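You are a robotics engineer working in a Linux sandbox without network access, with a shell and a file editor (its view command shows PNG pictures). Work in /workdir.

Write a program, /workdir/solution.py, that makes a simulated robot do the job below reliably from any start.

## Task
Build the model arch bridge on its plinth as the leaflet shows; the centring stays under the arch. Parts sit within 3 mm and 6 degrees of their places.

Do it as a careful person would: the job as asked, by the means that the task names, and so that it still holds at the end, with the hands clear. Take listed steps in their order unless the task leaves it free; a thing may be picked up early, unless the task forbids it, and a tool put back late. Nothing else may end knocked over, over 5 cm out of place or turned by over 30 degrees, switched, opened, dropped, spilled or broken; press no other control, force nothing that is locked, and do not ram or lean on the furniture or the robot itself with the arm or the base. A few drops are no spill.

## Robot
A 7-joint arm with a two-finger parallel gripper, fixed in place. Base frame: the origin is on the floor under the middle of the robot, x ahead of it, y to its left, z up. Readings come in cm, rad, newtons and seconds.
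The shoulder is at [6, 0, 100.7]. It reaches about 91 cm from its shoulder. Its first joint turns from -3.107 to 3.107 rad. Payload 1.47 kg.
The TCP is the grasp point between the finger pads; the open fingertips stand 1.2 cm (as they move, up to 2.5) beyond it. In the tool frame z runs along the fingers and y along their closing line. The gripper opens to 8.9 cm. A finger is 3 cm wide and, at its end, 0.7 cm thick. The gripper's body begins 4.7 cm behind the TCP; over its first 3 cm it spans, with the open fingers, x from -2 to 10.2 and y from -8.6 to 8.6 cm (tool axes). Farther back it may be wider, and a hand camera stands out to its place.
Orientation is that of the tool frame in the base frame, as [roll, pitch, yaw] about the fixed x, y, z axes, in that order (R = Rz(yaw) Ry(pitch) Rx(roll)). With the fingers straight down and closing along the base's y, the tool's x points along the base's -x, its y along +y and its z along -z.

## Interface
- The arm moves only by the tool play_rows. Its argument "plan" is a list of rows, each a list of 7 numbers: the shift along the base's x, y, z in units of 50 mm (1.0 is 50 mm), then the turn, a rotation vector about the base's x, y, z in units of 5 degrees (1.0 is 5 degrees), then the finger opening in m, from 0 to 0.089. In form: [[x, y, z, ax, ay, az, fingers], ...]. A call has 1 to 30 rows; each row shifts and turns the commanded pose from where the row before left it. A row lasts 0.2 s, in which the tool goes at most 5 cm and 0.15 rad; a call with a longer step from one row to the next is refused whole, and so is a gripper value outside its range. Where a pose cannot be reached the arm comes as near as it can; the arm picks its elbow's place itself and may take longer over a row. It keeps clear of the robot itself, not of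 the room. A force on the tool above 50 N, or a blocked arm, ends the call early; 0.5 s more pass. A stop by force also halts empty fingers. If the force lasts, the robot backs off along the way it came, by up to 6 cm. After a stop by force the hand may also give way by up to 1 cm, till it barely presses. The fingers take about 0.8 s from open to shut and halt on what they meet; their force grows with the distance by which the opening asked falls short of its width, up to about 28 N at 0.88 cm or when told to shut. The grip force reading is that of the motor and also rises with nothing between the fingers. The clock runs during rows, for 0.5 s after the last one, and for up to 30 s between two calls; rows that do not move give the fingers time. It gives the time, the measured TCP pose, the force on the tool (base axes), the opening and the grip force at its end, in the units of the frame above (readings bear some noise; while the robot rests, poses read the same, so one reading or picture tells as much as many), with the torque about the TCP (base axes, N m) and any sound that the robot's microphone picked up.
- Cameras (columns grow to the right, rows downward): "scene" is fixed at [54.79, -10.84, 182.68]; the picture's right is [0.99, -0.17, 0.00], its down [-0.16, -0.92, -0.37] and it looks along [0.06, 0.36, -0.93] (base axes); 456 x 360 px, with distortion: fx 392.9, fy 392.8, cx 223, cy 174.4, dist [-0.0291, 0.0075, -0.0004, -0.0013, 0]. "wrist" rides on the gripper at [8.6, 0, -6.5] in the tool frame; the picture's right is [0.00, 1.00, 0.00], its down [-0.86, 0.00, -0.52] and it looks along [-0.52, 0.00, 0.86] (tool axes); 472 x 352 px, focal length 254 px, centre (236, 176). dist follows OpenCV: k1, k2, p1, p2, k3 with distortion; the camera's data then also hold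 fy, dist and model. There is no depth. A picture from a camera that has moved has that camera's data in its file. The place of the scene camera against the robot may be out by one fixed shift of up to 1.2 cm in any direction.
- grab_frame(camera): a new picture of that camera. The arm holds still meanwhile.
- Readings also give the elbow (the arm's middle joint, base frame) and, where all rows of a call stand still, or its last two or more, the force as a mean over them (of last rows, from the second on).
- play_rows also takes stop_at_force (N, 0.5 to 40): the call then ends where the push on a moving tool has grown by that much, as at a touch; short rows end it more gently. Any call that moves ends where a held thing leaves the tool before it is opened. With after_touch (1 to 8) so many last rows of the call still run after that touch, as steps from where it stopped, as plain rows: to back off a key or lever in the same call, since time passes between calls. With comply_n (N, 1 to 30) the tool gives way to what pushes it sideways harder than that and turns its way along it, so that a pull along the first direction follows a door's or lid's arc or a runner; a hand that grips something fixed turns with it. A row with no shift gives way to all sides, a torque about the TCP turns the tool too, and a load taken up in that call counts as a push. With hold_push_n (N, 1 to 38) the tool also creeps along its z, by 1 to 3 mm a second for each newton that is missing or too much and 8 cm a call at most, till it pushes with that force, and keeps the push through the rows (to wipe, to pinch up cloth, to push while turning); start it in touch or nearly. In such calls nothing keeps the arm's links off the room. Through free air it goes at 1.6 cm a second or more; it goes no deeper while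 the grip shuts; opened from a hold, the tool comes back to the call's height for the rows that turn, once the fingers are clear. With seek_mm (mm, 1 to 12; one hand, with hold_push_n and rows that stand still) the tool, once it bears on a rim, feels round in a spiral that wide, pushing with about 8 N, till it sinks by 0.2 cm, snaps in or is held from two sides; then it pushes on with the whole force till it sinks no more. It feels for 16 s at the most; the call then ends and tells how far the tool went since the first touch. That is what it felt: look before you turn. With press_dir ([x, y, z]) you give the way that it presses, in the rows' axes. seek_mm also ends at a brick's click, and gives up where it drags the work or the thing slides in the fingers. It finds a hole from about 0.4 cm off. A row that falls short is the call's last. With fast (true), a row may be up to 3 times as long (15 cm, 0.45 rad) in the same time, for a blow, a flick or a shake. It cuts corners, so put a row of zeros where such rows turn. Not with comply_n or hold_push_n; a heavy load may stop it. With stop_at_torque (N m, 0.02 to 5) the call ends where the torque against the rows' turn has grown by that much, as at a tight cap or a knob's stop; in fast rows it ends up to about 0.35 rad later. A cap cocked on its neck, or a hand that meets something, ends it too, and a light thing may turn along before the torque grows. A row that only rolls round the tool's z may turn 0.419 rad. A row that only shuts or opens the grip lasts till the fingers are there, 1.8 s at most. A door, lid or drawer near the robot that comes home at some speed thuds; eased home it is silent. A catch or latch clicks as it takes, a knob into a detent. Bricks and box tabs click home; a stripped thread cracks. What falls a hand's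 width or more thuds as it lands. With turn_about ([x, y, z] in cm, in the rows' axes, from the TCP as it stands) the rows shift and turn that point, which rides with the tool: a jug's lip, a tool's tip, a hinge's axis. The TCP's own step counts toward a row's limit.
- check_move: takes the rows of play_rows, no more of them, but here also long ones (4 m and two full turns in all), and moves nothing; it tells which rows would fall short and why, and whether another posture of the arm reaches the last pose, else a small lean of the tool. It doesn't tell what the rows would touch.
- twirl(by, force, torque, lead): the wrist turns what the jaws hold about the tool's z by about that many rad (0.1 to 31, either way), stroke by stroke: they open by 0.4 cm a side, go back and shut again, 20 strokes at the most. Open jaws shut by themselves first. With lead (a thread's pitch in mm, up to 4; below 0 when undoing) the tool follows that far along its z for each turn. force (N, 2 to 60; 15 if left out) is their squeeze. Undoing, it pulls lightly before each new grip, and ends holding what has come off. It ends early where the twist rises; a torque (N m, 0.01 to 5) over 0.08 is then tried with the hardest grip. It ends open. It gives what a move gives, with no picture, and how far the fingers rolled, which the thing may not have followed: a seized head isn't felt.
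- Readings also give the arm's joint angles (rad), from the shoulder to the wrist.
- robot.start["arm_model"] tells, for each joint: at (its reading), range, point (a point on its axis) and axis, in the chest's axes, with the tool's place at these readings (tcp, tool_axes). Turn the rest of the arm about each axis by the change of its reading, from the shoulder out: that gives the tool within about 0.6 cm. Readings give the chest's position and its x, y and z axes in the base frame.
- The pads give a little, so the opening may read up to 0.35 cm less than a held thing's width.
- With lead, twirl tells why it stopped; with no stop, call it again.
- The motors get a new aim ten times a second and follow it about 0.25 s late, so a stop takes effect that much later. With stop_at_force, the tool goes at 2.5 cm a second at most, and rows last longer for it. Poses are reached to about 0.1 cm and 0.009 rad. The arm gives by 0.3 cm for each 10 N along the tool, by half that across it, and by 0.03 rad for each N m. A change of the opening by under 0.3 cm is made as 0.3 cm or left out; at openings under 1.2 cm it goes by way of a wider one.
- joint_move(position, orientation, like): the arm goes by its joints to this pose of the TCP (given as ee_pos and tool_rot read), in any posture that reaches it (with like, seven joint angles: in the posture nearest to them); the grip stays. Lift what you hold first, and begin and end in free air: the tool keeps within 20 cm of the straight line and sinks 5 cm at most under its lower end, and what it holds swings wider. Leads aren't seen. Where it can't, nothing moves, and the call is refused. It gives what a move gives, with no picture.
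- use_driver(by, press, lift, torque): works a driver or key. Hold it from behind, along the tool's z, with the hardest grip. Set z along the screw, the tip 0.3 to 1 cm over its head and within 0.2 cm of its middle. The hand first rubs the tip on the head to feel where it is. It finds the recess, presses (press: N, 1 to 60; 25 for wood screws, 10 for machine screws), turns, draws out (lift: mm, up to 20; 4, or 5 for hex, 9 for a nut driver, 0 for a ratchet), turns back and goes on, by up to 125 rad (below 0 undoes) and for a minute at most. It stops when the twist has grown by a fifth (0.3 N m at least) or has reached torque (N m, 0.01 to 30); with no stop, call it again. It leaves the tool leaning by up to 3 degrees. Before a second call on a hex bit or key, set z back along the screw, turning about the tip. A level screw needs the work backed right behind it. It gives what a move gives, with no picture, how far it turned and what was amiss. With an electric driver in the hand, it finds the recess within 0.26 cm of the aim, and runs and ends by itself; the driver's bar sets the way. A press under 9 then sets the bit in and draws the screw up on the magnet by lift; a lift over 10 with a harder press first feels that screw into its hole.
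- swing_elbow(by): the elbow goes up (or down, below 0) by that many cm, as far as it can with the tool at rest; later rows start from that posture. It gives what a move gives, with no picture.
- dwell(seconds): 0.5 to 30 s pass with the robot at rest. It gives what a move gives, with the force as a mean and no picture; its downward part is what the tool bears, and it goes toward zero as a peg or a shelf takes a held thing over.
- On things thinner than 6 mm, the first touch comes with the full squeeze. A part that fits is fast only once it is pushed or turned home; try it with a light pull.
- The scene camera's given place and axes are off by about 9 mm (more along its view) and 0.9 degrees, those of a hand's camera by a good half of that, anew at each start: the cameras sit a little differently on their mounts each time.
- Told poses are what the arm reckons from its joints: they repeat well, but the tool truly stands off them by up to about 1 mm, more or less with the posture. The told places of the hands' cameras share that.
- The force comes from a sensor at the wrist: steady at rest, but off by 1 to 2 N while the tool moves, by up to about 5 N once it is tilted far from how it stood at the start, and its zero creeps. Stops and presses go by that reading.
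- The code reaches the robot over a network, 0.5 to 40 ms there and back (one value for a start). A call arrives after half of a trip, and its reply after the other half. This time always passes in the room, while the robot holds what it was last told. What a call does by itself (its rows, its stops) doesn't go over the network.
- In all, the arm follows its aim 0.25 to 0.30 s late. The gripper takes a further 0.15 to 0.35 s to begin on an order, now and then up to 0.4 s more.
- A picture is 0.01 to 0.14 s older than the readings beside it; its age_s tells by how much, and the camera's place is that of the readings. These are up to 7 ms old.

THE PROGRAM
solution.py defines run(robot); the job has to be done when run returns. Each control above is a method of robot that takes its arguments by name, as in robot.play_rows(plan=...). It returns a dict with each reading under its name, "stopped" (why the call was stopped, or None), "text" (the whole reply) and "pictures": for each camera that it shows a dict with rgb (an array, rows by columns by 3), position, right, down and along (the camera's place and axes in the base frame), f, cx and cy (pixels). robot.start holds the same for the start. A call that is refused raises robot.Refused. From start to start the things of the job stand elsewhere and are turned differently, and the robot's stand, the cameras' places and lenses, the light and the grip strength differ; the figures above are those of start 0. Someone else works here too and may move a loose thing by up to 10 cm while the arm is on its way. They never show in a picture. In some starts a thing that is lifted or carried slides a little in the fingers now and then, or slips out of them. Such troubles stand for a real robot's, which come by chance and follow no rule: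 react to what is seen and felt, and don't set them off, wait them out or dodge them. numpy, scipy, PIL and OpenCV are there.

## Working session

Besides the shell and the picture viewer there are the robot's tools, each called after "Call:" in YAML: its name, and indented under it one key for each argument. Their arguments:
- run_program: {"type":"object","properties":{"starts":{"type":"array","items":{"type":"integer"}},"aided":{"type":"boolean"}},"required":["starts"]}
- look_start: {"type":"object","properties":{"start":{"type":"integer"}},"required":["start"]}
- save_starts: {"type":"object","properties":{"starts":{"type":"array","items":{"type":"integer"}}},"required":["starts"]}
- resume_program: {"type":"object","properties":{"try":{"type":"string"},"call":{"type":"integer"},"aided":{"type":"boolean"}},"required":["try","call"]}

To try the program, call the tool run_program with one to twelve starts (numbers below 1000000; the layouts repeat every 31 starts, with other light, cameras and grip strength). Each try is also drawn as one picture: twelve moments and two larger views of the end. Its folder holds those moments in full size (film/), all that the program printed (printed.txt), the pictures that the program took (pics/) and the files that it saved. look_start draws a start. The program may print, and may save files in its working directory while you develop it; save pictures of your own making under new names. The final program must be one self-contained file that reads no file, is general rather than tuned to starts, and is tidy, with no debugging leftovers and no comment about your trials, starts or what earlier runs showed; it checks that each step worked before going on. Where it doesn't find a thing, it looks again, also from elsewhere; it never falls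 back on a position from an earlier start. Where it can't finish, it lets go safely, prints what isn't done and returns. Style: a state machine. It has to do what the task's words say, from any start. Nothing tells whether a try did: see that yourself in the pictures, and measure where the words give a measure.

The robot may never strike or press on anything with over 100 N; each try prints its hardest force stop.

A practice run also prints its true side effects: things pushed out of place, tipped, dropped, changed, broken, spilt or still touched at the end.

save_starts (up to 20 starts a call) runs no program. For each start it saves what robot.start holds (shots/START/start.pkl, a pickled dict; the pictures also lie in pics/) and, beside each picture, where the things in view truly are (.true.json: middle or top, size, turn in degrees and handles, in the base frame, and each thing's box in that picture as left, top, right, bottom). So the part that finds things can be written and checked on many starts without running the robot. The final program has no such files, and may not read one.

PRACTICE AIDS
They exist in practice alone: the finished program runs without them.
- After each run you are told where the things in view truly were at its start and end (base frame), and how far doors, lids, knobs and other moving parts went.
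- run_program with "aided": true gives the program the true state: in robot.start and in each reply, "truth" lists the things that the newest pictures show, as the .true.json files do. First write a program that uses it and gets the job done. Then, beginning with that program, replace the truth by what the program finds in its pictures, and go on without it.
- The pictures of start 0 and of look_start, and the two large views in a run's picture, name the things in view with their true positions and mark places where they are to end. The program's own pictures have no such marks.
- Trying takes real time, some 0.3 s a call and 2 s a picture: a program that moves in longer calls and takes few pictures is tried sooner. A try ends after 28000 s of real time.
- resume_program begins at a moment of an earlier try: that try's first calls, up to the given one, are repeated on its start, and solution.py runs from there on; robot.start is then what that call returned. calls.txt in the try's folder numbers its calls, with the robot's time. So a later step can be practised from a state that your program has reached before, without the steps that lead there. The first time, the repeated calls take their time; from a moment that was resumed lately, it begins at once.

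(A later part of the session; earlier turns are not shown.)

Call:
run_program:
  starts: [500017,500021,500005,500011,500013,500019,500025,500026,500027,500028,500029,500030]
  aided: true

```text
start 500017: the program ran to its end; ended at 671 s after 389 calls; force stops 0; side effects: none; picture: runs/023_start500017/film.png
truly, at the start (base frame, cm): bridge pier middle [44.9, 55.5, 86.8], turned -150.0 degrees; bridge pier middle [84.8, 18.2, 86.8], turned 128.0 degrees; arch centring middle [37.8, 50.6, 84.7], turned -42.0 degrees; arch stone middle [30.3, 49.2, 82.9], turned 133.0 degrees; arch stone middle [33.9, 36.8, 82.9], turned 27.0 degrees; arch stone middle [74.0, 15.4, 82.9], turned -62.0 degrees; arch stone middle [65.0, 6.4, 82.9], turned -61.0 degrees; keystone middle [80.0, 11.5, 83.1], turned 70.0 degrees; roadway middle [48.4, 26.5, 82.4], turned -44.0 degrees; model board middle [55.5, 33.6, 80.7], turned -45.0 degrees; bridge plinth middle [57.6, 35.7, 82.3], turned -45.0 degrees
truly, at the end (base frame, cm): bridge pier middle [64.7, 28.6, 88.0], turned -45.0 degrees; bridge pier middle [50.5, 42.7, 88.0], turned 135.0 degrees; arch centring middle [57.7, 35.6, 85.9], turned 135.0 degrees; arch stone middle [55.1, 38.1, 89.6], turned 135.0 degrees; arch stone middle [53.1, 40.2, 87.5], turned 135.0 degrees; arch stone middle [60.2, 33.2, 89.7], turned -45.0 degrees; arch stone middle [62.2, 31.1, 87.6], turned 135.0 degrees; keystone middle [57.6, 35.7, 90.6], turned -45.0 degrees; roadway middle [57.5, 35.7, 93.4], turned -45.0 degrees; model board middle [55.5, 33.6, 80.7], turned -45.0 degrees; bridge plinth middle [57.6, 35.6, 82.3], turned -45.0 degrees; bridge leaflet middle [73.2, 51.2, 93.3], turned -45.0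 degrees
truly, parts that move: label printer print key slides from 0 (shut) to 3 (open) mm: -0 at the start, -0 to -0 on the way, -0 at the end
approach: a part is no longer where it was
The bridge stands.

start 500021: the program ran to its end; ended at 792 s after 464 calls; force stops 0; side effects: none; picture: runs/023_start500021/film.png
truly, at the start (base frame, cm): bridge pier middle [40.3, 60.7, 86.8], turned 14.0 degrees; bridge pier middle [78.5, 22.6, 86.8], turned 92.0 degrees; arch centring middle [37.8, 50.6, 84.7], turned -42.0 degrees; arch stone middle [26.5, 43.9, 82.9], turned 48.0 degrees; arch stone middle [36.4, 40.8, 82.9], turned 86.0 degrees; arch stone middle [76.2, 10.3, 82.9], turned -175.0 degrees; arch stone middle [65.1, 10.8, 82.9], turned -44.0 degrees; keystone middle [67.7, 2.9, 83.1], turned -142.0 degrees; roadway middle [48.4, 26.5, 82.4], turned -44.0 degrees
truly, at the end (base frame, cm): bridge pier middle [64.6, 28.5, 88.0], turned -44.0 degrees; bridge pier middle [50.3, 42.6, 88.0], turned 135.0 degrees; arch centring middle [57.5, 35.5, 85.9], turned -44.0 degrees; arch stone middle [52.9, 40.1, 87.5], turned 135.0 degrees; arch stone middle [62.1, 31.0, 87.5], turned 136.0 degrees; arch stone middle [60.0, 33.1, 89.7], turned 136.0 degrees; arch stone middle [55.0, 38.1, 89.6], turned -45.0 degrees; keystone middle [57.6, 35.6, 90.6], turned 135.0 degrees; roadway middle [57.4, 35.6, 93.4], turned -45.0 degrees; model board middle [55.5, 33.6, 80.7], turned -45.0 degrees; bridge plinth middle [57.5, 35.6, 82.3], turned -44.0 degrees; bridge leaflet middle [73.9, 52.1, 93.3], turned -48.0 degrees
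truly, parts that move: label printer print key slides from 0 (shut) to 3 (open) mm: -0 at the start, -0 to -0 on the way, -0 at the end
The bridge stands.

start 500005: the program ran to its end; ended at 994 s after 513 calls; force stops 0; side effects: none; picture: runs/023_start500005/film.png
truly, at the start (base frame, cm): bridge pier middle [44.8, 40.5, 86.8], turned 76.0 degrees; bridge pier middle [91.8, 15.3, 82.2], turned 123.0 degrees; arch centring middle [35.9, 37.0, 84.7], turned 124.0 degrees; arch stone middle [26.2, 30.3, 82.9], turned 24.0 degrees; arch stone middle [32.5, 24.9, 82.9], turned -50.0 degrees; arch stone middle [63.4, 1.7, 82.9], turned 7.0 degrees; arch stone middle [74.9, -10.8, 82.4], turned -95.0 degrees; keystone middle [84.1, -4.4, 81.8], turned -59.0 degrees; roadway middle [48.4, 12.4, 82.4], turned -44.0 degrees
truly, at the end (base frame, cm): bridge pier middle [63.8, 15.2, 88.0], turned -46.0 degrees; bridge pier middle [49.9, 29.7, 88.0], turned 134.0 degrees; arch centring middle [56.8, 22.5, 85.9], turned 134.0 degrees; arch stone middle [61.4, 17.8, 87.5], turned 134.0 degrees; arch stone middle [59.4, 19.9, 89.6], turned -46.0 degrees; arch stone middle [54.4, 25.1, 89.6], turned 134.0 degrees; arch stone middle [52.4, 27.2, 87.5], turned 134.0 degrees; keystone middle [56.9, 22.5, 90.6], turned 134.0 degrees; roadway middle [56.8, 22.5, 93.4], turned 134.0 degrees; model board middle [55.5, 19.4, 80.7], turned -45.0 degrees; bridge plinth middle [56.8, 22.5, 82.3], turned -46.0 degrees; bridge leaflet middle [73.6, 37.6, 93.3], turned -45.0 degrees
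truly, parts that move: label printer print key slides from 0 (shut) to 3 (open) mm: -0 at the start, -0 to -0 on the way, -0 at the end
put_aside: no free way for the arm
put_aside: no free way for the arm
put_aside: no free way for the arm
put_aside: no free way for the arm
put_aside: no free way for the arm
The bridge stands.

start 500011: the program ran to its end; ended at 626 s after 380 calls; force stops 0; side effects: none; picture: runs/023_start500011/film.png
truly, at the start (base frame, cm): bridge pier middle [45.6, 48.2, 86.8], turned 32.0 degrees; bridge pier middle [85.1, 4.5, 86.8], turned 172.0 degrees; arch centring middle [37.8, 36.4, 84.7], turned -42.0 degrees; arch stone middle [31.2, 32.7, 82.9], turned 118.0 degrees; arch stone middle [34.3, 27.2, 82.9], turned -48.0 degrees; arch stone middle [61.2, -0.1, 82.9], turned 113.0 degrees; arch stone middle [76.2, -7.0, 82.9], turned -175.0 degrees; keystone middle [69.9, 1.9, 83.1], turned 148.0 degrees; roadway middle [48.4, 12.4, 82.4], turned -44.0 degrees; model board middle [55.5, 19.4, 80.7], turned -45.0 degrees
truly, at the end (base frame, cm): bridge pier middle [50.5, 28.6, 88.0], turned 135.0 degrees; bridge pier middle [64.7, 14.4, 88.0], turned -45.0 degrees; arch centring middle [57.6, 21.5, 85.9], turned 135.0 degrees; arch stone middle [53.0, 26.1, 87.5], turned -45.0 degrees; arch stone middle [60.2, 19.0, 89.6], turned -45.0 degrees; arch stone middle [55.1, 24.1, 89.6], turned -45.0 degrees; arch stone middle [62.3, 17.0, 87.6], turned 135.0 degrees; keystone middle [57.7, 21.5, 90.6], turned 135.0 degrees; roadway middle [57.6, 21.6, 93.4], turned -45.0 degrees; model board middle [55.5, 19.4, 80.7], turned -45.0 degrees; bridge plinth middle [57.6, 21.5, 82.3], turned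 -45.0 degrees; bridge leaflet middle [73.2, 37.1, 93.3], turned -45.0 degrees
truly, parts that move: label printer print key slides from 0 (shut) to 3 (open) mm: -0 at the start, -0 to -0 on the way, -0 at the end
The bridge stands.

start 500013: the program ran to its end; ended at 763 s after 440 calls; force stops 0; side effects: none; picture: runs/023_start500013/film.png
truly, at the start (base frame, cm): bridge pier middle [45.9, 49.9, 86.8], turned -98.0 degrees; bridge pier middle [79.6, 17.1, 86.8], turned 144.0 degrees; arch centring middle [37.8, 43.5, 84.7], turned -42.0 degrees; arch stone middle [28.3, 40.3, 82.9], turned -51.0 degrees; arch stone middle [36.1, 32.6, 82.9], turned 117.0 degrees; arch stone middle [64.1, 8.1, 82.9], turned 104.0 degrees; arch stone middle [59.4, 3.5, 82.9], turned 48.0 degrees; keystone middle [74.1, 10.2, 83.1], turned 45.0 degrees; roadway middle [48.4, 19.4, 82.4], turned -44.0 degrees; bridge plinth middle [57.6, 28.6, 82.3], turned -45.0 degrees; model board middle [55.5, 26.5, 80.7], turned -45.0 degrees; bridge leaflet middle [73.4, 44.8, 93.3], turned -46.0 degrees
truly, at the end (base frame, cm): bridge pier middle [64.8, 21.6, 88.0], turned -45.0 degrees; bridge pier middle [50.5, 35.8, 88.0], turned 135.0 degrees; arch centring middle [57.7, 28.7, 85.9], turned -45.0 degrees; arch stone middle [62.2, 24.1, 87.5], turned -45.0 degrees; arch stone middle [60.2, 26.2, 89.6], turned 135.0 degrees; arch stone middle [55.2, 31.2, 89.6], turned -45.0 degrees; arch stone middle [53.2, 33.3, 87.5], turned 135.0 degrees; keystone middle [57.7, 28.6, 90.6], turned 135.0 degrees; roadway middle [57.6, 28.7, 93.4], turned 135.0 degrees; model board middle [55.5, 26.5, 80.7], turned -45.0 degrees; bridge plinth middle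 [57.7, 28.7, 82.3], turned -45.0 degrees; bridge leaflet middle [73.4, 44.8, 93.3], turned -46.0 degrees
truly, parts that move: label printer print key slides from 0 (shut) to 3 (open) mm: -0 at the start, -0 to -0 on the way, -0 at the end
line_up: the arm was stopped (the held thing left the tool; the commanded pose is now the measured one)
line_up: the arm was stopped (the held thing left the tool; the commanded pose is now the measured one)
approach: a part is no longer where it was
The bridge stands.

start 500019: the program ran to its end; ended at 791 s after 453 calls; force stops 0; side effects: none; picture: runs/023_start500019/film.png
truly, at the start (base frame, cm): bridge pier middle [40.9, 52.2, 86.8], turned 164.0 degrees; bridge pier middle [80.3, 12.9, 86.8], turned -145.0 degrees; arch centring middle [34.3, 40.0, 84.7], turned -42.0 degrees; arch stone middle [24.7, 36.8, 82.9], turned -51.0 degrees; arch stone middle [27.9, 29.9, 82.9], turned 156.0 degrees; arch stone middle [75.5, 6.4, 82.9], turned -105.0 degrees; arch stone middle [63.4, -6.7, 82.9], turned -97.0 degrees; keystone middle [65.5, 5.3, 83.1], turned -22.0 degrees; roadway middle [44.9, 15.9, 82.4], turned -44.0 degrees; bridge plinth middle [54.1, 25.1, 82.3], turned -45.0 degrees; model board middle [52.0, 23.0, 80.7], turned -45.0 degrees; bridge leaflet middle [69.6, 40.6, 93.3], turned -45.0 degrees
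truly, at the end (base frame, cm): bridge pier middle [47.0, 32.2, 88.0], turned 135.0 degrees; bridge pier middle [61.2, 18.0, 88.0], turned -45.0 degrees; arch centring middle [54.1, 25.1, 85.9], turned -46.0 degrees; arch stone middle [49.5, 29.7, 87.5], turned 135.0 degrees; arch stone middle [56.6, 22.6, 89.6], turned 134.0 degrees; arch stone middle [51.6, 27.6, 89.7], turned -46.0 degrees; arch stone middle [58.6, 20.5, 87.5], turned 134.0 degrees; keystone middle [54.1, 25.1, 90.6], turned 134.0 degrees; roadway middle [54.1, 25.0, 93.4], turned 135.0 degrees; model board middle [52.0, 23.0, 80.7], turned -45.0 degrees; bridge plinth middle [54.1, 25.1, 82.3], turned -45.0 degrees; bridge leaflet middle [69.6, 40.6, 93.3], turned -45.0 degrees
truly, parts that move: label printer print key slides from 0 (shut) to 3 (open) mm: -0 at the start, -0 to -0 on the way, -0 at the end
line_up: the centring has slipped out
recover: the hand can't be drawn clear
approach: a part is no longer where it was
The bridge stands.

start 500025: the program ran to its end; ended at 698 s after 388 calls; force stops 0; side effects: none; picture: runs/023_start500025/film.png
truly, at the start (base frame, cm): bridge pier middle [35.1, 53.7, 86.8], turned -130.0 degrees; bridge pier middle [80.7, 25.4, 82.2], turned -7.0 degrees; arch centring middle [27.2, 47.0, 84.7], turned -42.0 degrees; arch stone middle [19.8, 40.9, 82.9], turned 60.0 degrees; arch stone middle [23.6, 33.9, 82.9], turned 65.0 degrees; arch stone middle [56.4, 13.2, 82.9], turned 26.0 degrees; arch stone middle [63.9, 3.3, 82.9], turned -102.0 degrees; keystone middle [67.9, 14.3, 83.1], turned 156.0 degrees; roadway middle [37.8, 23.0, 82.4], turned -44.0 degrees
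truly, at the end (base frame, cm): bridge pier middle [39.9, 39.3, 88.0], turned 134.0 degrees; bridge pier middle [54.0, 25.0, 88.0], turned -46.0 degrees; arch centring middle [47.1, 32.1, 85.9], turned 134.0 degrees; arch stone middle [51.6, 27.5, 87.5], turned 134.0 degrees; arch stone middle [49.6, 29.7, 89.7], turned 134.0 degrees; arch stone middle [42.5, 36.8, 87.5], turned 134.0 degrees; arch stone middle [44.5, 34.7, 89.6], turned -45.0 degrees; keystone middle [47.0, 32.2, 90.6], turned -46.0 degrees; roadway middle [47.0, 32.1, 93.4], turned -45.0 degrees; model board middle [44.9, 30.1, 80.7], turned -45.0 degrees; bridge plinth middle [47.0, 32.2, 82.3], turned -46.0 degrees; bridge leaflet middle [62.6, 47.7, 93.3], turned -45.0 degrees
The bridge stands.

start 500026: the program ran to its end; ended at 675 s after 375 calls; force stops 0; side effects: none; picture: runs/023_start500026/film.png
truly, at the start (base frame, cm): bridge pier middle [32.0, 59.3, 86.8], turned -51.0 degrees; bridge pier middle [73.0, 14.4, 86.8], turned 178.0 degrees; arch centring middle [24.5, 51.7, 84.7], turned -44.0 degrees; arch stone middle [17.7, 43.8, 82.9], turned -51.0 degrees; arch stone middle [25.3, 36.9, 82.9], turned -73.0 degrees; arch stone middle [54.9, 9.5, 82.9], turned -173.0 degrees; arch stone middle [60.2, -1.3, 82.9], turned 147.0 degrees; keystone middle [68.0, 3.1, 82.5], turned -136.0 degrees; roadway middle [37.8, 23.0, 82.4], turned -44.0 degrees; model board middle [44.9, 30.1, 80.7], turned -45.0 degrees; bridge plinth middle [47.0, 32.2, 82.3], turned -45.0 degrees
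truly, at the end (base frame, cm): bridge pier middle [39.9, 39.3, 88.0], turned 134.0 degrees; bridge pier middle [54.0, 25.1, 88.0], turned -46.0 degrees; arch centring middle [46.9, 32.3, 85.9], turned 134.0 degrees; arch stone middle [42.4, 36.9, 87.6], turned 134.0 degrees; arch stone middle [44.4, 34.8, 89.7], turned 134.0 degrees; arch stone middle [51.5, 27.7, 87.5], turned -46.0 degrees; arch stone middle [49.5, 29.8, 89.6], turned -46.0 degrees; keystone middle [47.0, 32.3, 90.6], turned 134.0 degrees; roadway middle [47.0, 32.2, 93.4], turned -45.0 degrees; model board middle [44.9, 30.1, 80.7], turned -45.0 degrees; bridge plinth middle [46.9, 32.2, 82.3], turned -46.0 degrees; bridge leaflet middle [62.6, 47.7, 93.3], turned -45.0 degrees
truly, parts that move: label printer print key slides from 0 (shut) to 3 (open) mm: -0 at the start, -0 to -0 on the way, -0 at the end
The bridge stands.

start 500027: the program ran to its end; ended at 650 s after 376 calls; force stops 0; side effects: none; picture: runs/023_start500027/film.png
truly, at the start (base frame, cm): bridge pier middle [46.4, 51.6, 86.8], turned -112.0 degrees; bridge pier middle [90.9, 11.0, 86.8], turned -97.0 degrees; arch centring middle [41.4, 40.0, 84.7], turned -42.0 degrees; arch stone middle [31.8, 36.8, 82.9], turned -51.0 degrees; arch stone middle [39.5, 28.8, 82.9], turned 25.0 degrees; arch stone middle [71.9, -4.3, 82.9], turned -46.0 degrees; arch stone middle [74.3, 6.7, 82.9], turned -144.0 degrees; keystone middle [78.8, -0.6, 83.1], turned -106.0 degrees; roadway middle [52.0, 15.9, 82.4], turned -44.0 degrees
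truly, at the end (base frame, cm): bridge pier middle [54.1, 32.3, 88.0], turned 135.0 degrees; bridge pier middle [68.2, 18.0, 88.0], turned -45.0 degrees; arch centring middle [61.2, 25.2, 85.9], turned -45.0 degrees; arch stone middle [58.6, 27.7, 89.7], turned 135.0 degrees; arch stone middle [56.6, 29.7, 87.5], turned 135.0 degrees; arch stone middle [65.8, 20.6, 87.5], turned -45.0 degrees; arch stone middle [63.7, 22.6, 89.6], turned 135.0 degrees; keystone middle [61.2, 25.2, 90.6], turned -45.0 degrees; roadway middle [61.2, 25.1, 93.4], turned 135.0 degrees; bridge plinth middle [61.1, 25.1, 82.3], turned -45.0 degrees; model board middle [59.0, 23.0, 80.7], turned -45.0 degrees; bridge leaflet middle [76.7, 40.6, 93.3], turned -45.0 degrees
truly, parts that move: label printer print key slides from 0 (shut) to 3 (open) mm: -0 at the start, -0 to -0 on the way, -0 at the end
approach: the fingers don't get to the keystone
The bridge stands.

start 500028: the program ran to its end; ended at 873 s after 490 calls; force stops 0; side effects: none; picture: runs/023_start500028/film.png
truly, at the start (base frame, cm): bridge pier middle [53.8, 44.9, 86.8], turned 134.0 degrees; bridge pier middle [95.8, 12.6, 85.3], turned 161.0 degrees; arch centring middle [41.4, 40.0, 84.7], turned -42.0 degrees; arch stone middle [30.5, 36.8, 82.9], turned 114.0 degrees; arch stone middle [44.2, 45.9, 82.9], turned 140.0 degrees; arch stone middle [80.3, -2.3, 82.9], turned -32.0 degrees; arch stone middle [74.5, -11.6, 82.4], turned -129.0 degrees; keystone middle [69.9, 4.4, 83.1], turned -49.0 degrees; roadway middle [52.0, 15.9, 82.4], turned -44.0 degrees; model board middle [59.0, 23.0, 80.7], turned -45.0 degrees; bridge plinth middle [61.2, 25.1, 82.3], turned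 -45.0 degrees; bridge leaflet middle [76.7, 40.6, 93.3], turned -45.0 degrees
truly, at the end (base frame, cm): bridge pier middle [68.3, 17.9, 88.0], turned -45.0 degrees; bridge pier middle [54.1, 32.2, 88.0], turned 135.0 degrees; arch centring middle [61.3, 25.1, 85.9], turned 135.0 degrees; arch stone middle [56.6, 29.6, 87.5], turned -45.0 degrees; arch stone middle [58.7, 27.6, 89.6], turned -45.0 degrees; arch stone middle [63.8, 22.6, 89.7], turned -45.0 degrees; arch stone middle [65.7, 20.4, 87.5], turned 135.0 degrees; keystone middle [61.3, 25.1, 90.6], turned 134.0 degrees; roadway middle [61.1, 25.1, 93.4], turned -46.0 degrees; bridge plinth middle [61.2, 25.1, 82.3], turned -45.0 degrees; model board middle [59.0, 23.0, 80.7], turned -45.0 degrees; bridge leaflet middle [76.7, 40.6, 93.3], turned -45.0 degrees
line_up: the plinth is no longer where it was
The bridge stands.

start 500029: the program ran to its end; ended at 645 s after 373 calls; force stops 0; side effects: none; picture: runs/023_start500029/film.png
truly, at the start (base frame, cm): bridge pier middle [37.3, 49.6, 86.8], turned 135.0 degrees; bridge pier middle [70.8, 20.9, 86.8], turned -44.0 degrees; arch centring middle [30.8, 43.5, 84.7], turned -42.0 degrees; arch stone middle [18.9, 37.8, 82.9], turned -125.0 degrees; arch stone middle [29.1, 34.6, 82.9], turned -153.0 degrees; arch stone middle [56.2, 5.3, 82.9], turned -42.0 degrees; arch stone middle [65.6, -2.5, 82.9], turned 82.0 degrees; keystone middle [67.5, 6.2, 83.1], turned -120.0 degrees; roadway middle [41.4, 19.4, 82.4], turned -44.0 degrees; bridge plinth middle [50.6, 28.6, 82.3], turned -45.0 degrees; model board middle [48.4, 26.5, 80.7], turned -45.0 degrees
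truly, at the end (base frame, cm): bridge pier middle [57.5, 21.4, 88.0], turned -45.0 degrees; bridge pier middle [43.3, 35.6, 88.0], turned 135.0 degrees; arch centring middle [50.5, 28.5, 85.9], turned 135.0 degrees; arch stone middle [47.9, 31.0, 89.6], turned -45.0 degrees; arch stone middle [52.9, 26.0, 89.7], turned 135.0 degrees; arch stone middle [45.9, 33.1, 87.5], turned -45.0 degrees; arch stone middle [55.0, 23.9, 87.5], turned 135.0 degrees; keystone middle [50.5, 28.5, 90.6], turned 134.0 degrees; roadway middle [50.4, 28.5, 93.4], turned 134.0 degrees; model board middle [48.4, 26.5, 80.7], turned -45.0 degrees; bridge plinth middle [50.4, 28.5, 82.3], turned -45.0 degrees; bridge leaflet middle [66.1, 44.2, 93.3], turned -45.0 degrees
truly, parts that move: label printer print key slides from 0 (shut) to 3 (open) mm: -0 at the start, -0 to -0 on the way, -0 at the end
The bridge stands.

start 500030: the program ran to its end; ended at 903 s after 510 calls; force stops 0; side effects: none; picture: runs/023_start500030/film.png
truly, at the start (base frame, cm): bridge pier middle [49.1, 52.0, 86.8], turned 135.0 degrees; bridge pier middle [95.7, 7.9, 86.2], turned 149.0 degrees; arch centring middle [42.9, 44.5, 84.7], turned 125.0 degrees; arch stone middle [33.4, 37.1, 82.9], turned 38.0 degrees; arch stone middle [41.4, 34.3, 82.9], turned -48.0 degrees; arch stone middle [67.7, 3.5, 82.9], turned 69.0 degrees; arch stone middle [76.0, 8.0, 82.9], turned 126.0 degrees; keystone middle [84.4, 5.0, 83.1], turned 133.0 degrees; roadway middle [55.5, 19.4, 82.4], turned -44.0 degrees
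truly, at the end (base frame, cm): bridge pier middle [71.7, 21.6, 88.0], turned -45.0 degrees; bridge pier middle [57.6, 35.9, 88.0], turned 135.0 degrees; arch centring middle [64.7, 28.7, 85.9], turned -45.0 degrees; arch stone middle [67.2, 26.2, 89.7], turned -45.0 degrees; arch stone middle [69.3, 24.2, 87.5], turned -45.0 degrees; arch stone middle [60.1, 33.3, 87.5], turned 135.0 degrees; arch stone middle [62.2, 31.3, 89.7], turned -45.0 degrees; keystone middle [64.7, 28.8, 90.6], turned 135.0 degrees; roadway middle [64.7, 28.7, 93.4], turned -45.0 degrees; model board middle [62.6, 26.5, 80.7], turned -45.0 degrees; bridge plinth middle [64.7, 28.8, 82.3], turned -45.0 degrees; bridge leaflet middle [80.2, 44.2, 93.3], turned -45.0 degrees
truly, parts that move: label printer print key slides from 0 (shut) to 3 (open) mm: -0 at the start, -0 to -0 on the way, -0 at the end
line_up: the arm was stopped (the held thing left the tool; the commanded pose is now the measured one)
approach: a part is no longer where it was
The bridge stands.
```

```bash
cd /workdir; grep -h JUDGE runs/023_*/log.txt | tr '\n' ' '; echo; echo; grep -nE "^MOVE|TROUBLE|   call|not arrived|misses|found|gap|corner" runs/023_start500021/log.txt | sed -n 10,36p | cut -c1-200
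```

```text
JUDGE worst 1.6 JUDGE worst 1.6 JUDGE worst 1.3 JUDGE worst 1.5 JUDGE worst 1.1 JUDGE worst 1.8 JUDGE worst 1.8 JUDGE worst 2.1 JUDGE worst 1.5 JUDGE worst 1.5 JUDGE worst 1.1 JUDGE worst 1.5 

54:MOVE pier mid[-29.88   5.29   5.32] rpy[ 0.  -0.1 58.7] err[ 0.14 -0.09  0.2 ] -> right pier kind 17 open 6.2 | z[ 0.09  0.15 -0.98] x[-0.5 -0.8 -0.2] tcp[-29.6   5.8   9. ] | z[ 0.17 -0.   -0.98] 
81:  corner -1 0.184
86:  gap 0.613 [ 0.21  -0.354  2.2  ] [-0.06 -0.06 -0.02]
101:  corner 1 0.241
106:  gap 0.120 [0.138 0.283 1.3  ] [ 0.03  0.   -0.02]
120:misses right pier[ 0.2 -0.3  0.2]0.2
123:MOVE pier mid[24.    5.55  5.26] rpy[  0.1   0.1 136.9] err[ 0.07 -0.06  0.06] -> left pier kind 152 open 5.9 | z[ 0.23  0.25 -0.94] x[0.6 0.7 0.3] tcp[22.8  6.4  7.4] | z[-0.    0.34 -0.94] x[-0.
153:  corner -1 0.338
158:  gap 0.363 [0.207 0.495 2.101] [ 0.06 -0.03  0.06]
172:  corner 1 0.160
177:  gap 0.060 [-0.214 -0.072  1.6  ] [-0.03 -0.08 -0.01]
193:misses left pier[-0.1 -0.   0. ]0.4 right pier[ 0.2 -0.3  0.2]0.2
196:MOVE centring mid[-24.49  -3.57   3.21] rpy[  -0.4   -0.2 -177. ] err[ 0.14 -0.06  0.18] -> centring kind 18 open 6.2 | z[-0.    0.01 -1.  ] x[ 1.   0.1 -0. ] tcp[-24.5  -3.6   5. ] | z[-0.  0. -1
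225:  corner -1 0.229
230:  gap 0.052 [-0.358  0.21   2.4  ] [-0.08 -0.05  0.  ]
258:found centring mid[-0.05 -0.28  4.38] rpy[  -0.2    0.2 -179.4] err[-0.01  0.01  0.11]
260:misses left pier[-0.7  0.4 -0.2]0.5 right pier[ 0.3 -0.3  0.3]0.3 centring[-0.5 -0.3  0.1]0.3
306:found arch stone mid[-24.89 -10.37   1.31] rpy[  0.1  -0.3 -47.9] err[0.03 0.04 0.08]
309:MOVE arch stone mid[-27.85 -16.25   1.28] rpy[ -0.4  -0.6 -87.1] err[0.07 0.09 0.07] -> left lower stone kind 57 open 6.2 | z[-0.03  0.49 -0.87] x[ 0.  -0.9 -0.5] tcp[-27.7 -18.2   3.3] | z[ 0.31 
340:  gap 0.052 [0.139 0.141 1.3  ] [-0.02 -0.02  0.  ]
356:misses left pier[-0.6  0.3 -0.1]0.5 right pier[ 0.4 -0.4  0.2]0.2 centring[ 0.4 -0.6  0.1]0.4 left lower stone[-0.3  0.1 -0.1]0.3
359:MOVE arch stone mid[-25.   -10.37   1.25] rpy[ -0.7   0.2 -47.7] err[-0.05  0.12  0.03] -> right lower stone kind 15 open 6.2 | z[ 0.33 -0.37 -0.87] x[-0.6  0.6 -0.5] tcp[-26.1  -9.1   3.4] | z[-0
381:  gap -0.040
393:misses left pier[-0.6  0.3 -0.2]0.6 right pier[ 0.4 -0.4  0.2]0.2 centring[ 0.4 -0.6  0.1]0.4 left lower stone[-0.3  0.1 -0.1]0.3
396:MOVE arch stone mid[-23.9  -11.04   1.79] rpy[ -0.8  77.8 178.9] err[ 0.05 -0.03  0.16] -> right lower stone kind 46 open 6.2 | z[-0.04  0.   -1.  ] x[-1.  0.  0.] tcp[-24.6 -11.    3.1] | z[ 0.53
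419:  gap -0.083 [-0.285  0.281  0.7  ] [ 0.01  0.05 -0.01]
434:misses left pier[-0.6  0.3 -0.2]0.6 right pier[ 0.4 -0.1  0. ]0.3 centring[ 0.4 -0.5  0.1]0.4 left lower stone[-0.4  0.  -0.1]0.4 right lower stone[ 0.  -0.3 -0.2]0.3
```

```bash
cd /workdir && ls && cat build.sh && wc -l src/*.py
```

```text
build.sh
data
dev.py
ed.py
ends021.txt
exp1.py
exp2.py
exp3.py
exp4.py
exp5.py
exp6.py
f1.txt
f2.txt
fing.py
geo.py
judge.py
lay
lib.py
mk_exp6.py
mklay.py
mont.py
pics
pics.py
rec.py
runs
shots
show.py
show2.py
solution.py
solution_v6.py
src
src_v1
src_v2
src_v3
src_v4
src_v5
src_v6
src_v7
start0
summ.sh
surv.py
t_acc.py
t_askew.py
t_board.py
t_built.py
t_col.py
t_drop.py
t_e.py
t_fake.py
t_far.py
t_far2.py
t_find.py
t_held.py
t_held2.py
t_held3.py
t_kin.py
t_lean.py
t_lost.py
t_lost2.py
t_plan.py
t_r.py
t_route.py
t_route2.py
t_rw.py
t_slid.py
t_state.py
t_steps.py
t_trav.py
t_unused.py
t_x.py
v
#!/bin/bash
# build.sh [dev.py]: concatenates the sources to solution.py; without an argument the log() lines are stripped
cd /workdir
if [ -n "$1" ]; then cat src/*.py "$1" > solution.py; else cat src/*.py | grep -vE '^\s*(if [^:]*: )?log\(' > solution.py; fi
python -c "import ast;ast.parse(open('solution.py').read())" && wc -l solution.py
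    88 src/a_head.py
    94 src/b_kin.py
   132 src/c_shape.py
   129 src/d_kit.py
   213 src/e_see.py
    60 src/f_find.py
   153 src/f_parts.py
    49 src/g_room.py
   254 src/h_arm.py
   116 src/i_grips.py
   224 src/j_bench.py
   212 src/k_plan.py
   328 src/m_job.py
  2052 total
```

```bash
cd /workdir && cat src/m_job.py
```

```text
# ---------------------------------------------------------------- the job

MOST_TROUBLES, MOST_MOVES = 20, 35
CLEAR = 13.5                  # a height over the board that no part reaches
ROLL, PITCH = 4.5 * DEG, 2.5 * DEG     # how far a part leans as it enters the pocket
LEEWAY = 0.15                 # how far it may be off sideways then
SEATED = 0.32                 # a part that bears this close over its place has gone in


class Job:
    """A state machine: each state is a method that returns the next one, or raises Trouble."""

    def __init__(self, robot):
        self.robot, self.arm = robot, Arm(robot)
        self.bench = Bench(self.arm)
        self.planner = Planner(self.bench)
        self.troubles = self.moves = self.doubts = self.dead_ends = 0
        self.plinth_views = []
        self.move = None          # the move under way
        self.focus = None         # the last place of work
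        self.seat = None          # the tool's pose with the held part in its place

    def run(self):
        state = self.locate
        while state:
            try:
                log("STATE", state.__name__, self.arm.reading["time_s"])
                state = state()
            except (Trouble, self.robot.Refused, ValueError) as trouble:
                print(f"{state.__name__}: {trouble}")
                log("TROUBLE", trouble)
                self.troubles += 1
                if state == self.give_up:
                    state = None
                elif self.troubles > MOST_TROUBLES:
                    state = self.give_up
                elif state != self.locate:
                    state = self.recover
        undone = [slot.name for slot in SLOTS if not self.bench.part_in(slot)]
        print("Not done: " + ", ".join(undone) if undone else "The bridge stands.")

    def locate(self):
        """Finds the plinth."""
        picture = (self.robot.grab_frame(camera="scene") if self.troubles else self.robot.start)["pictures"]["scene"]
        self.plinth_views = self.bench.find_site(picture, -90 + (0, 40, -40)[self.troubles % 3])
        return self.survey

    def survey(self):
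        """Looks over the whole board, and from other sides again till all parts are found."""
        bench, self.focus = self.bench, None
        for attempt, turn_by in enumerate((0, 35, -35, 70)):
            wishes = SIDE_VIEWS + ([] if self.plinth_views else PLINTH_VIEWS)
            views = [bench.look(x, y + turn_by / 10, distance, yaw + turn_by, tilt)
                     for x, y, distance, yaw, tilt in wishes]
            if not self.plinth_views:
                bench.review(views)
            views, self.plinth_views, bench.plinth_astray = self.plinth_views + views, [], False
            for seed in range(3):
                bench.find_missing(views, EVERYWHERE, 10 * attempt + 2 * seed)
            if not bench.missing():
                return self.choose
        print("Not found: " + ", ".join(shape.name for shape in bench.missing()))
        return self.give_up

    def inspect(self):
        """Measures the parts round the last place of work, and looks for any that aren't where they were."""
        bench = self.bench
        x, y, z = apply(inverse(bench.site), self.focus)
        views = [bench.look(x, y, 24, yaw, tilt, z) for yaw, tilt in ((-60, -15), (-20, 15))]
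        bench.review(views)
        if bench.missing() and not bench.plinth_astray:
            views += [bench.look(x, y, 34, yaw, tilt) for yaw, tilt in ((-60, 25), (-100, 0), (-160, 0))]
            bench.update(views)
            for seed in range(2):
                bench.find_missing(views, ((x - 18, x + 18), (max(y - 18, -21), min(y + 18, 28))), 2 * seed)
        log("misses", self.bench)
        return self.survey if bench.missing() or bench.plinth_astray else self.choose

    def choose(self):
        """Picks the next part and its grip; where none can be reached, the fingers may go closer to the leaflet."""
        if self.dead_ends > len(LEAFLETS) + 1 or self.moves > MOST_MOVES:
            return self.give_up
        self.bench.leaflet, self.dead_ends = LEAFLETS[min(self.dead_ends, len(LEAFLETS) - 1)], self.dead_ends + 1
        self.move, self.moves, self.dead_ends = self.planner.next_move(), self.moves + 1, 0
        if self.move is None:
            return self.check
        log("MOVE", self.move)
        self.focus = self.move.part.middle
        return self.approach

    def approach(self):
        """Brings the open fingers to the part, measuring it on the way."""
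        arm, bench, move = self.arm, self.bench, self.move
        part, obstacles = move.part, bench.obstacles()
        arm.set_fingers(move.opening)
        backs = np.arange(STAND_OFF, 11.1, 1.5)
        tools = part.at @ move.tool @ np.array([pose(-back * Z) for back in backs])
        free = (clearance(tools, hand_solids(move.opening), obstacles) > 0.3) & (arm.kinematics.best(tools)[1] < np.inf)
        self.planner.failed.append(part.at @ move.tool)
        arm.travel(tools[max(np.argmin(np.r_[free, False]) - 1, 0)], obstacles,
                   arm.kinematics.best(part.at @ move.tool, arm.joints)[0][0])
        for back in (STAND_OFF - 1, 0):
            view = arm.picture()
            seen, score = bench.refit(part, [view], spread=(0.15, 0.02))
            bench.update([view], least=0.45 - 0.2 * self.doubts)
            if part in bench.parts and score is not None and score < 0.7 - 0.15 * self.doubts:
                bench.forget(part)
            if bench.missing():
                self.doubts += 1
                raise Trouble("a part is no longer where it was")
            part.at = seen.at
            log("  part", part, score)
            if not arm.slide(part.at @ move.tool @ pose(-back * Z), speed=2.5 if back else 1.5, touch=4):
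                raise Trouble(f"the fingers don't get to the {part.shape.name}")
        return self.take

    def take(self):
        """Shuts the fingers on the part and lifts it."""
        arm, bench, move = self.arm, self.bench, self.move
        shape, width = move.part.shape, move.grip.widths[0]
        arm.set_fingers(width - SQUEEZE)
        log("  width", arm.width, arm.reading["grip_force"], arm.force)
        if not -0.65 < arm.width - width < (2.6 if move.askew else 0.3):
            raise Trouble(f"the fingers haven't closed properly on the {shape.name}")
        self.planner.failed.pop()
        self.doubts = 0
        bench.forget(move.part)
        arm.held = Thing(shape, inverse(move.tool))
        if not arm.slide(shifted(arm.aim, 3 * Z), speed=3):
            raise Trouble(f"the {shape.name} doesn't come up")
        bench.measure_held(arm.picture(), turning=inverse(move.grip.tools[0]) if move.askew else None)
        return self.line_up if move.slot else self.put_aside

    def held_grip(self):
        """The grip as it has been measured."""
        grip, tool = self.move.grip, inverse(self.arm.held.at)
        contact = apply(tool @ inverse(grip.tools[0]), grip.contacts)
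        return Grips(tool[None], np.array([self.arm.width]), contact, grip.kinds, grip.costs)

    def can_leave(self, target):
        """Whether the part, held as it is now, can be left at that pose; notes how far to open there."""
        costs, openings = access(self.arm.kinematics, self.arm.held.shape, target, self.held_grip(),
                                 self.bench.obstacles(), least=0.04)
        log("  access", costs, openings)
        if costs[0] < np.inf:
            self.move.opening = openings[0]
        return costs[0] < np.inf

    def line_up(self):
        """Carries the part to just over its slot, and sets it true there by what the hand camera shows."""
        arm, bench, move = self.arm, self.bench, self.move
        held, obstacles, target = arm.held, bench.obstacles(), bench.fitted(move.slot, move.target)
        if not self.can_leave(target):
            return self.put_aside
        hover, slack, as_taken = shifted(target, move.slot.hover * Z + move.bias), np.zeros(6), held.at
        posture = arm.kinematics.best(target @ inverse(held.at), arm.joints)[0][0]
        beside = shifted(hover @ inverse(held.at), -4.5 * bench.plinth.at[:3, 1])
        if clearance(beside, hand_solids(arm.width, held), obstacles)[0] > 1:
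            arm.carry(beside, obstacles, posture)
            view = self.view_of_held(slack, 2 * ARM_NOISE)
            slack = view.slack
            if not arm.slide(view.tool @ inverse(view.hand) @ hover @ inverse(held.at), speed=4, touch=6):
                raise Trouble("the way to the bridge is blocked")
        else:
            arm.carry(hover @ inverse(held.at), obstacles, posture)
        self.focus = apply(target, held.shape.middle)
        foot = held.shape.middle * [1, 1, 0]
        for _ in range(4):
            view = self.view_of_held(slack, ARM_NOISE / 2)
            miss = difference(view.hand @ held.at, hover)
            log("  hover miss", miss, difference(arm.aim, view.tool))
            if norm(miss[3:]) < 0.012 and norm(miss[:3]) < 0.4:
                arm.slide(shifted(arm.aim, apply(hover, foot) - apply(view.hand @ held.at, foot)), speed=2)
                break
            arm.slide(view.tool @ inverse(view.hand) @ hover @ inverse(held.at), speed=3)
        self.seat = shifted(arm.aim, -move.slot.hover * Z)
        slid = norm(apply(held.at, held.shape.core) - apply(as_taken, held.shape.core)).max() > 0.35
        return self.put_aside if slid and not self.can_leave(target) else self.lower

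    def view_of_held(self, slack, spread):
        """A picture, placed by the plinth in it, in which the held part has been measured."""
        view = self.arm.picture()
        self.arm.check_hold()
        view.slack = slack
        self.bench.steady(view, spread)
        if self.bench.plinth_astray:
            raise Trouble("the plinth is no longer where it was")
        self.bench.measure_held(view)
        return view

    def lower(self):
        """Lets the part down till it bears; where it catches on something, lifts it to line it up anew."""
        arm, move, shape = self.arm, self.move, self.arm.held.shape
        arm.rest()
        unloaded = arm.force, arm.moment
        if arm.slide(shifted(self.seat, 1.2 * Z), speed=1.2, touch=3):
            if shape in (PIER, CENTRING):
                self.tip_into_pocket()
            else:
                arm.slide(shifted(self.seat, -0.5 * Z), speed=0.5, touch=3)
        arm.check_hold()
        gap = (arm.measured @ arm.held.at)[2, 3] - (self.seat @ arm.held.at)[2, 3]
        log("  gap", gap, (arm.force - unloaded[0]) @ self.bench.site[:3, :3], arm.moment - unloaded[1])
        if gap > SEATED:
            move.catches, move.bias = move.catches + 1, move.bias + self.way_off(unloaded, gap)
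            arm.slide(shifted(arm.aim, (move.slot.hover - gap) * Z), speed=2)
            if move.catches > 4:
                raise Trouble(f"the {shape.name} doesn't go into its place")
            return self.line_up
        if shape is PIER:
            arm.slide(shifted(arm.aim, (PIER_SET_IN + 0.13) * move.target[:3, 0]), speed=0.6)
            log("  pushed", (arm.force - unloaded[0]) @ self.bench.site[:3, :3])
        return self.release

    def tip_into_pocket(self):
        """The pocket is tight, so one corner goes in first and up to the rail; there the part is set upright."""
        arm, held = self.arm, self.arm.held

        def tool(side, roll, pitch, aside, height):
            corner = np.array([held.shape.corners[:, 0].min(), side * HALF, 0])
            lean = turn([-side * roll * ROLL, -pitch * PITCH * (held.shape is PIER), 0])
            leaning = pose(corner + (0, side * aside, height), lean) @ pose(-corner)
            return self.seat @ held.at @ leaning @ inverse(held.at)

        def room(side):
            at = tool(side, 1, 1, 0, 0.2)
            reached = arm.kinematics.best(at, arm.joints)[1][0] < np.inf
            return reached * clearance(at, hand_solids(arm.width), self.bench.obstacles(), 0.6)[0]

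        side = max((1, -1) if self.move.catches % 2 else (-1, 1), key=room)
        if room(side) > 0:
            arm.slide(tool(side, 1, 1, -LEEWAY, 1.0), speed=1)
            arm.slide(tool(side, 1, 1, -LEEWAY, -0.4), speed=0.5, touch=3)
            height = arm.measured[2, 3] - tool(side, 1, 1, -LEEWAY, 0)[2, 3]
            log("  corner", side, height)
            if height > 0.37:
                return
            for roll, pitch, aside in ((1, 1, -LEEWAY), (1, 1, LEEWAY), (0, 1, LEEWAY), (0, 0, LEEWAY / 3)):
                arm.slide(tool(side, roll, pitch, aside, height + 0.1), speed=0.4)
                log("    in", arm.force @ self.bench.site[:3, :3])
        arm.slide(shifted(arm.aim, (self.seat[2, 3] - 0.5 - arm.aim[2, 3]) * Z), speed=0.5, touch=3)

    def way_off(self, unloaded, gap):
        """Presses the caught part on lightly, and gives a small shift away from what it bears on."""
        arm, axes = self.arm, self.bench.plinth.at[:3, :3]
        arm.slide(shifted(arm.aim, -0.2 * Z), speed=1)
        arm.rest()
        force, moment = arm.force - unloaded[0], arm.moment - unloaded[1]
        foot = apply(arm.aim @ arm.held.at, arm.held.shape.middle * [1, 1, 0])
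        arm_of_force = arm.aim[:3, 3] + 100 * np.cross(force, moment) / (force @ force + 0.1) - foot
        contact = (arm_of_force - force * arm_of_force[2] / max(force[2], 1)) @ axes
        log("  caught", force @ axes, contact)
        if arm.held.shape in (PIER, CENTRING):
            axis = 0 if gap > 1.2 else 1
            return -0.08 * np.sign(contact[axis]) * axes[:, axis]
        return 0.1 * unit(force * [1, 1, 0])

    def put_aside(self):
        """Sets the held part down at a free spot on the board."""
        arm, bench, move = self.arm, self.bench, self.move
        tried = any(move.target is at for at in self.planner.visited)
        if move.slot or tried or not self.can_leave(move.target):
            part = Thing(arm.held.shape, arm.aim @ arm.held.at)
            spot = self.planner.best_spot(part, self.held_grip(), np.zeros(1))[0]
            move.slot, move.target = None, move.part.at if spot is None else spot
            if not self.can_leave(move.target):
                raise Trouble(f"there is no room to set the {part.shape.name} down")
        self.seat = move.target @ inverse(arm.held.at)
        self.planner.visited.append(move.target)
        arm.carry(shifted(self.seat, 3 * Z), bench.obstacles(), arm.kinematics.best(self.seat, arm.joints)[0][0])
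        self.focus = apply(move.target, arm.held.shape.middle)
        arm.slide(shifted(self.seat, -1.2 * Z), speed=1, touch=3)
        arm.check_hold()
        log("  gap", arm.measured[2, 3] - self.seat[2, 3])
        return self.release

    def release(self):
        """Opens the fingers and draws them back."""
        arm, bench, move = self.arm, self.bench, self.move
        bench.newest = Thing(arm.held.shape, move.target)
        bench.parts.append(bench.newest)
        arm.set_fingers(move.opening)
        arm.held = None
        if not arm.slide(arm.aim @ pose(-STAND_OFF * Z), speed=2.5, touch=5):
            raise Trouble("the fingers don't come free")
        return self.inspect

    def recover(self):
        """Gets the hand clear, finds out whether it still holds the part, and has things looked over."""
        arm, bench = self.arm, self.bench
        arm.rest()
        if arm.held and not arm.gripping:
            self.focus = np.r_[apply(arm.aim @ arm.held.at, arm.held.shape.middle)[:2], bench.site[2, 3] + 3]
            arm.held = None
        elif arm.gripping and not arm.held:
            arm.set_fingers(self.move.opening)
        arm.withdraw(bench.fixtures() + bench.parts, bench.site[2, 3] + CLEAR)
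        if arm.held:
            return self.put_aside
        return self.survey if self.focus is None or len(self.planner.failed) % 3 == 2 else self.inspect

    def check(self):
        """Looks the finished bridge over, with the hand well clear of it."""
        bench = self.bench
        x, y, _ = apply(inverse(bench.site), bench.plinth.middle)
        bench.newest = None
        bench.review([bench.look(x, y, 30, yaw, -15, 6) for yaw in (-45, -90, -135)])
        log("misses", self.bench)
        if bench.missing():
            return self.survey
        return None if len(bench.built()) == len(SLOTS) else self.choose

    def give_up(self):
        """Sets down what is still held, straight under the hand, and draws the hand clear."""
        arm, bench = self.arm, self.bench
        if arm.held:
            arm.slide(shifted(arm.aim, (bench.site[2, 3] + DESK - arm.aim[2, 3]) * Z), speed=2.5, touch=3)
            arm.set_fingers(arm.width + SPARES[1])
            arm.held = None
        if self.move:
            arm.withdraw(bench.fixtures() + bench.parts, bench.site[2, 3] + CLEAR + 3)
        return None


def run(robot):
    Job(robot).run()
```

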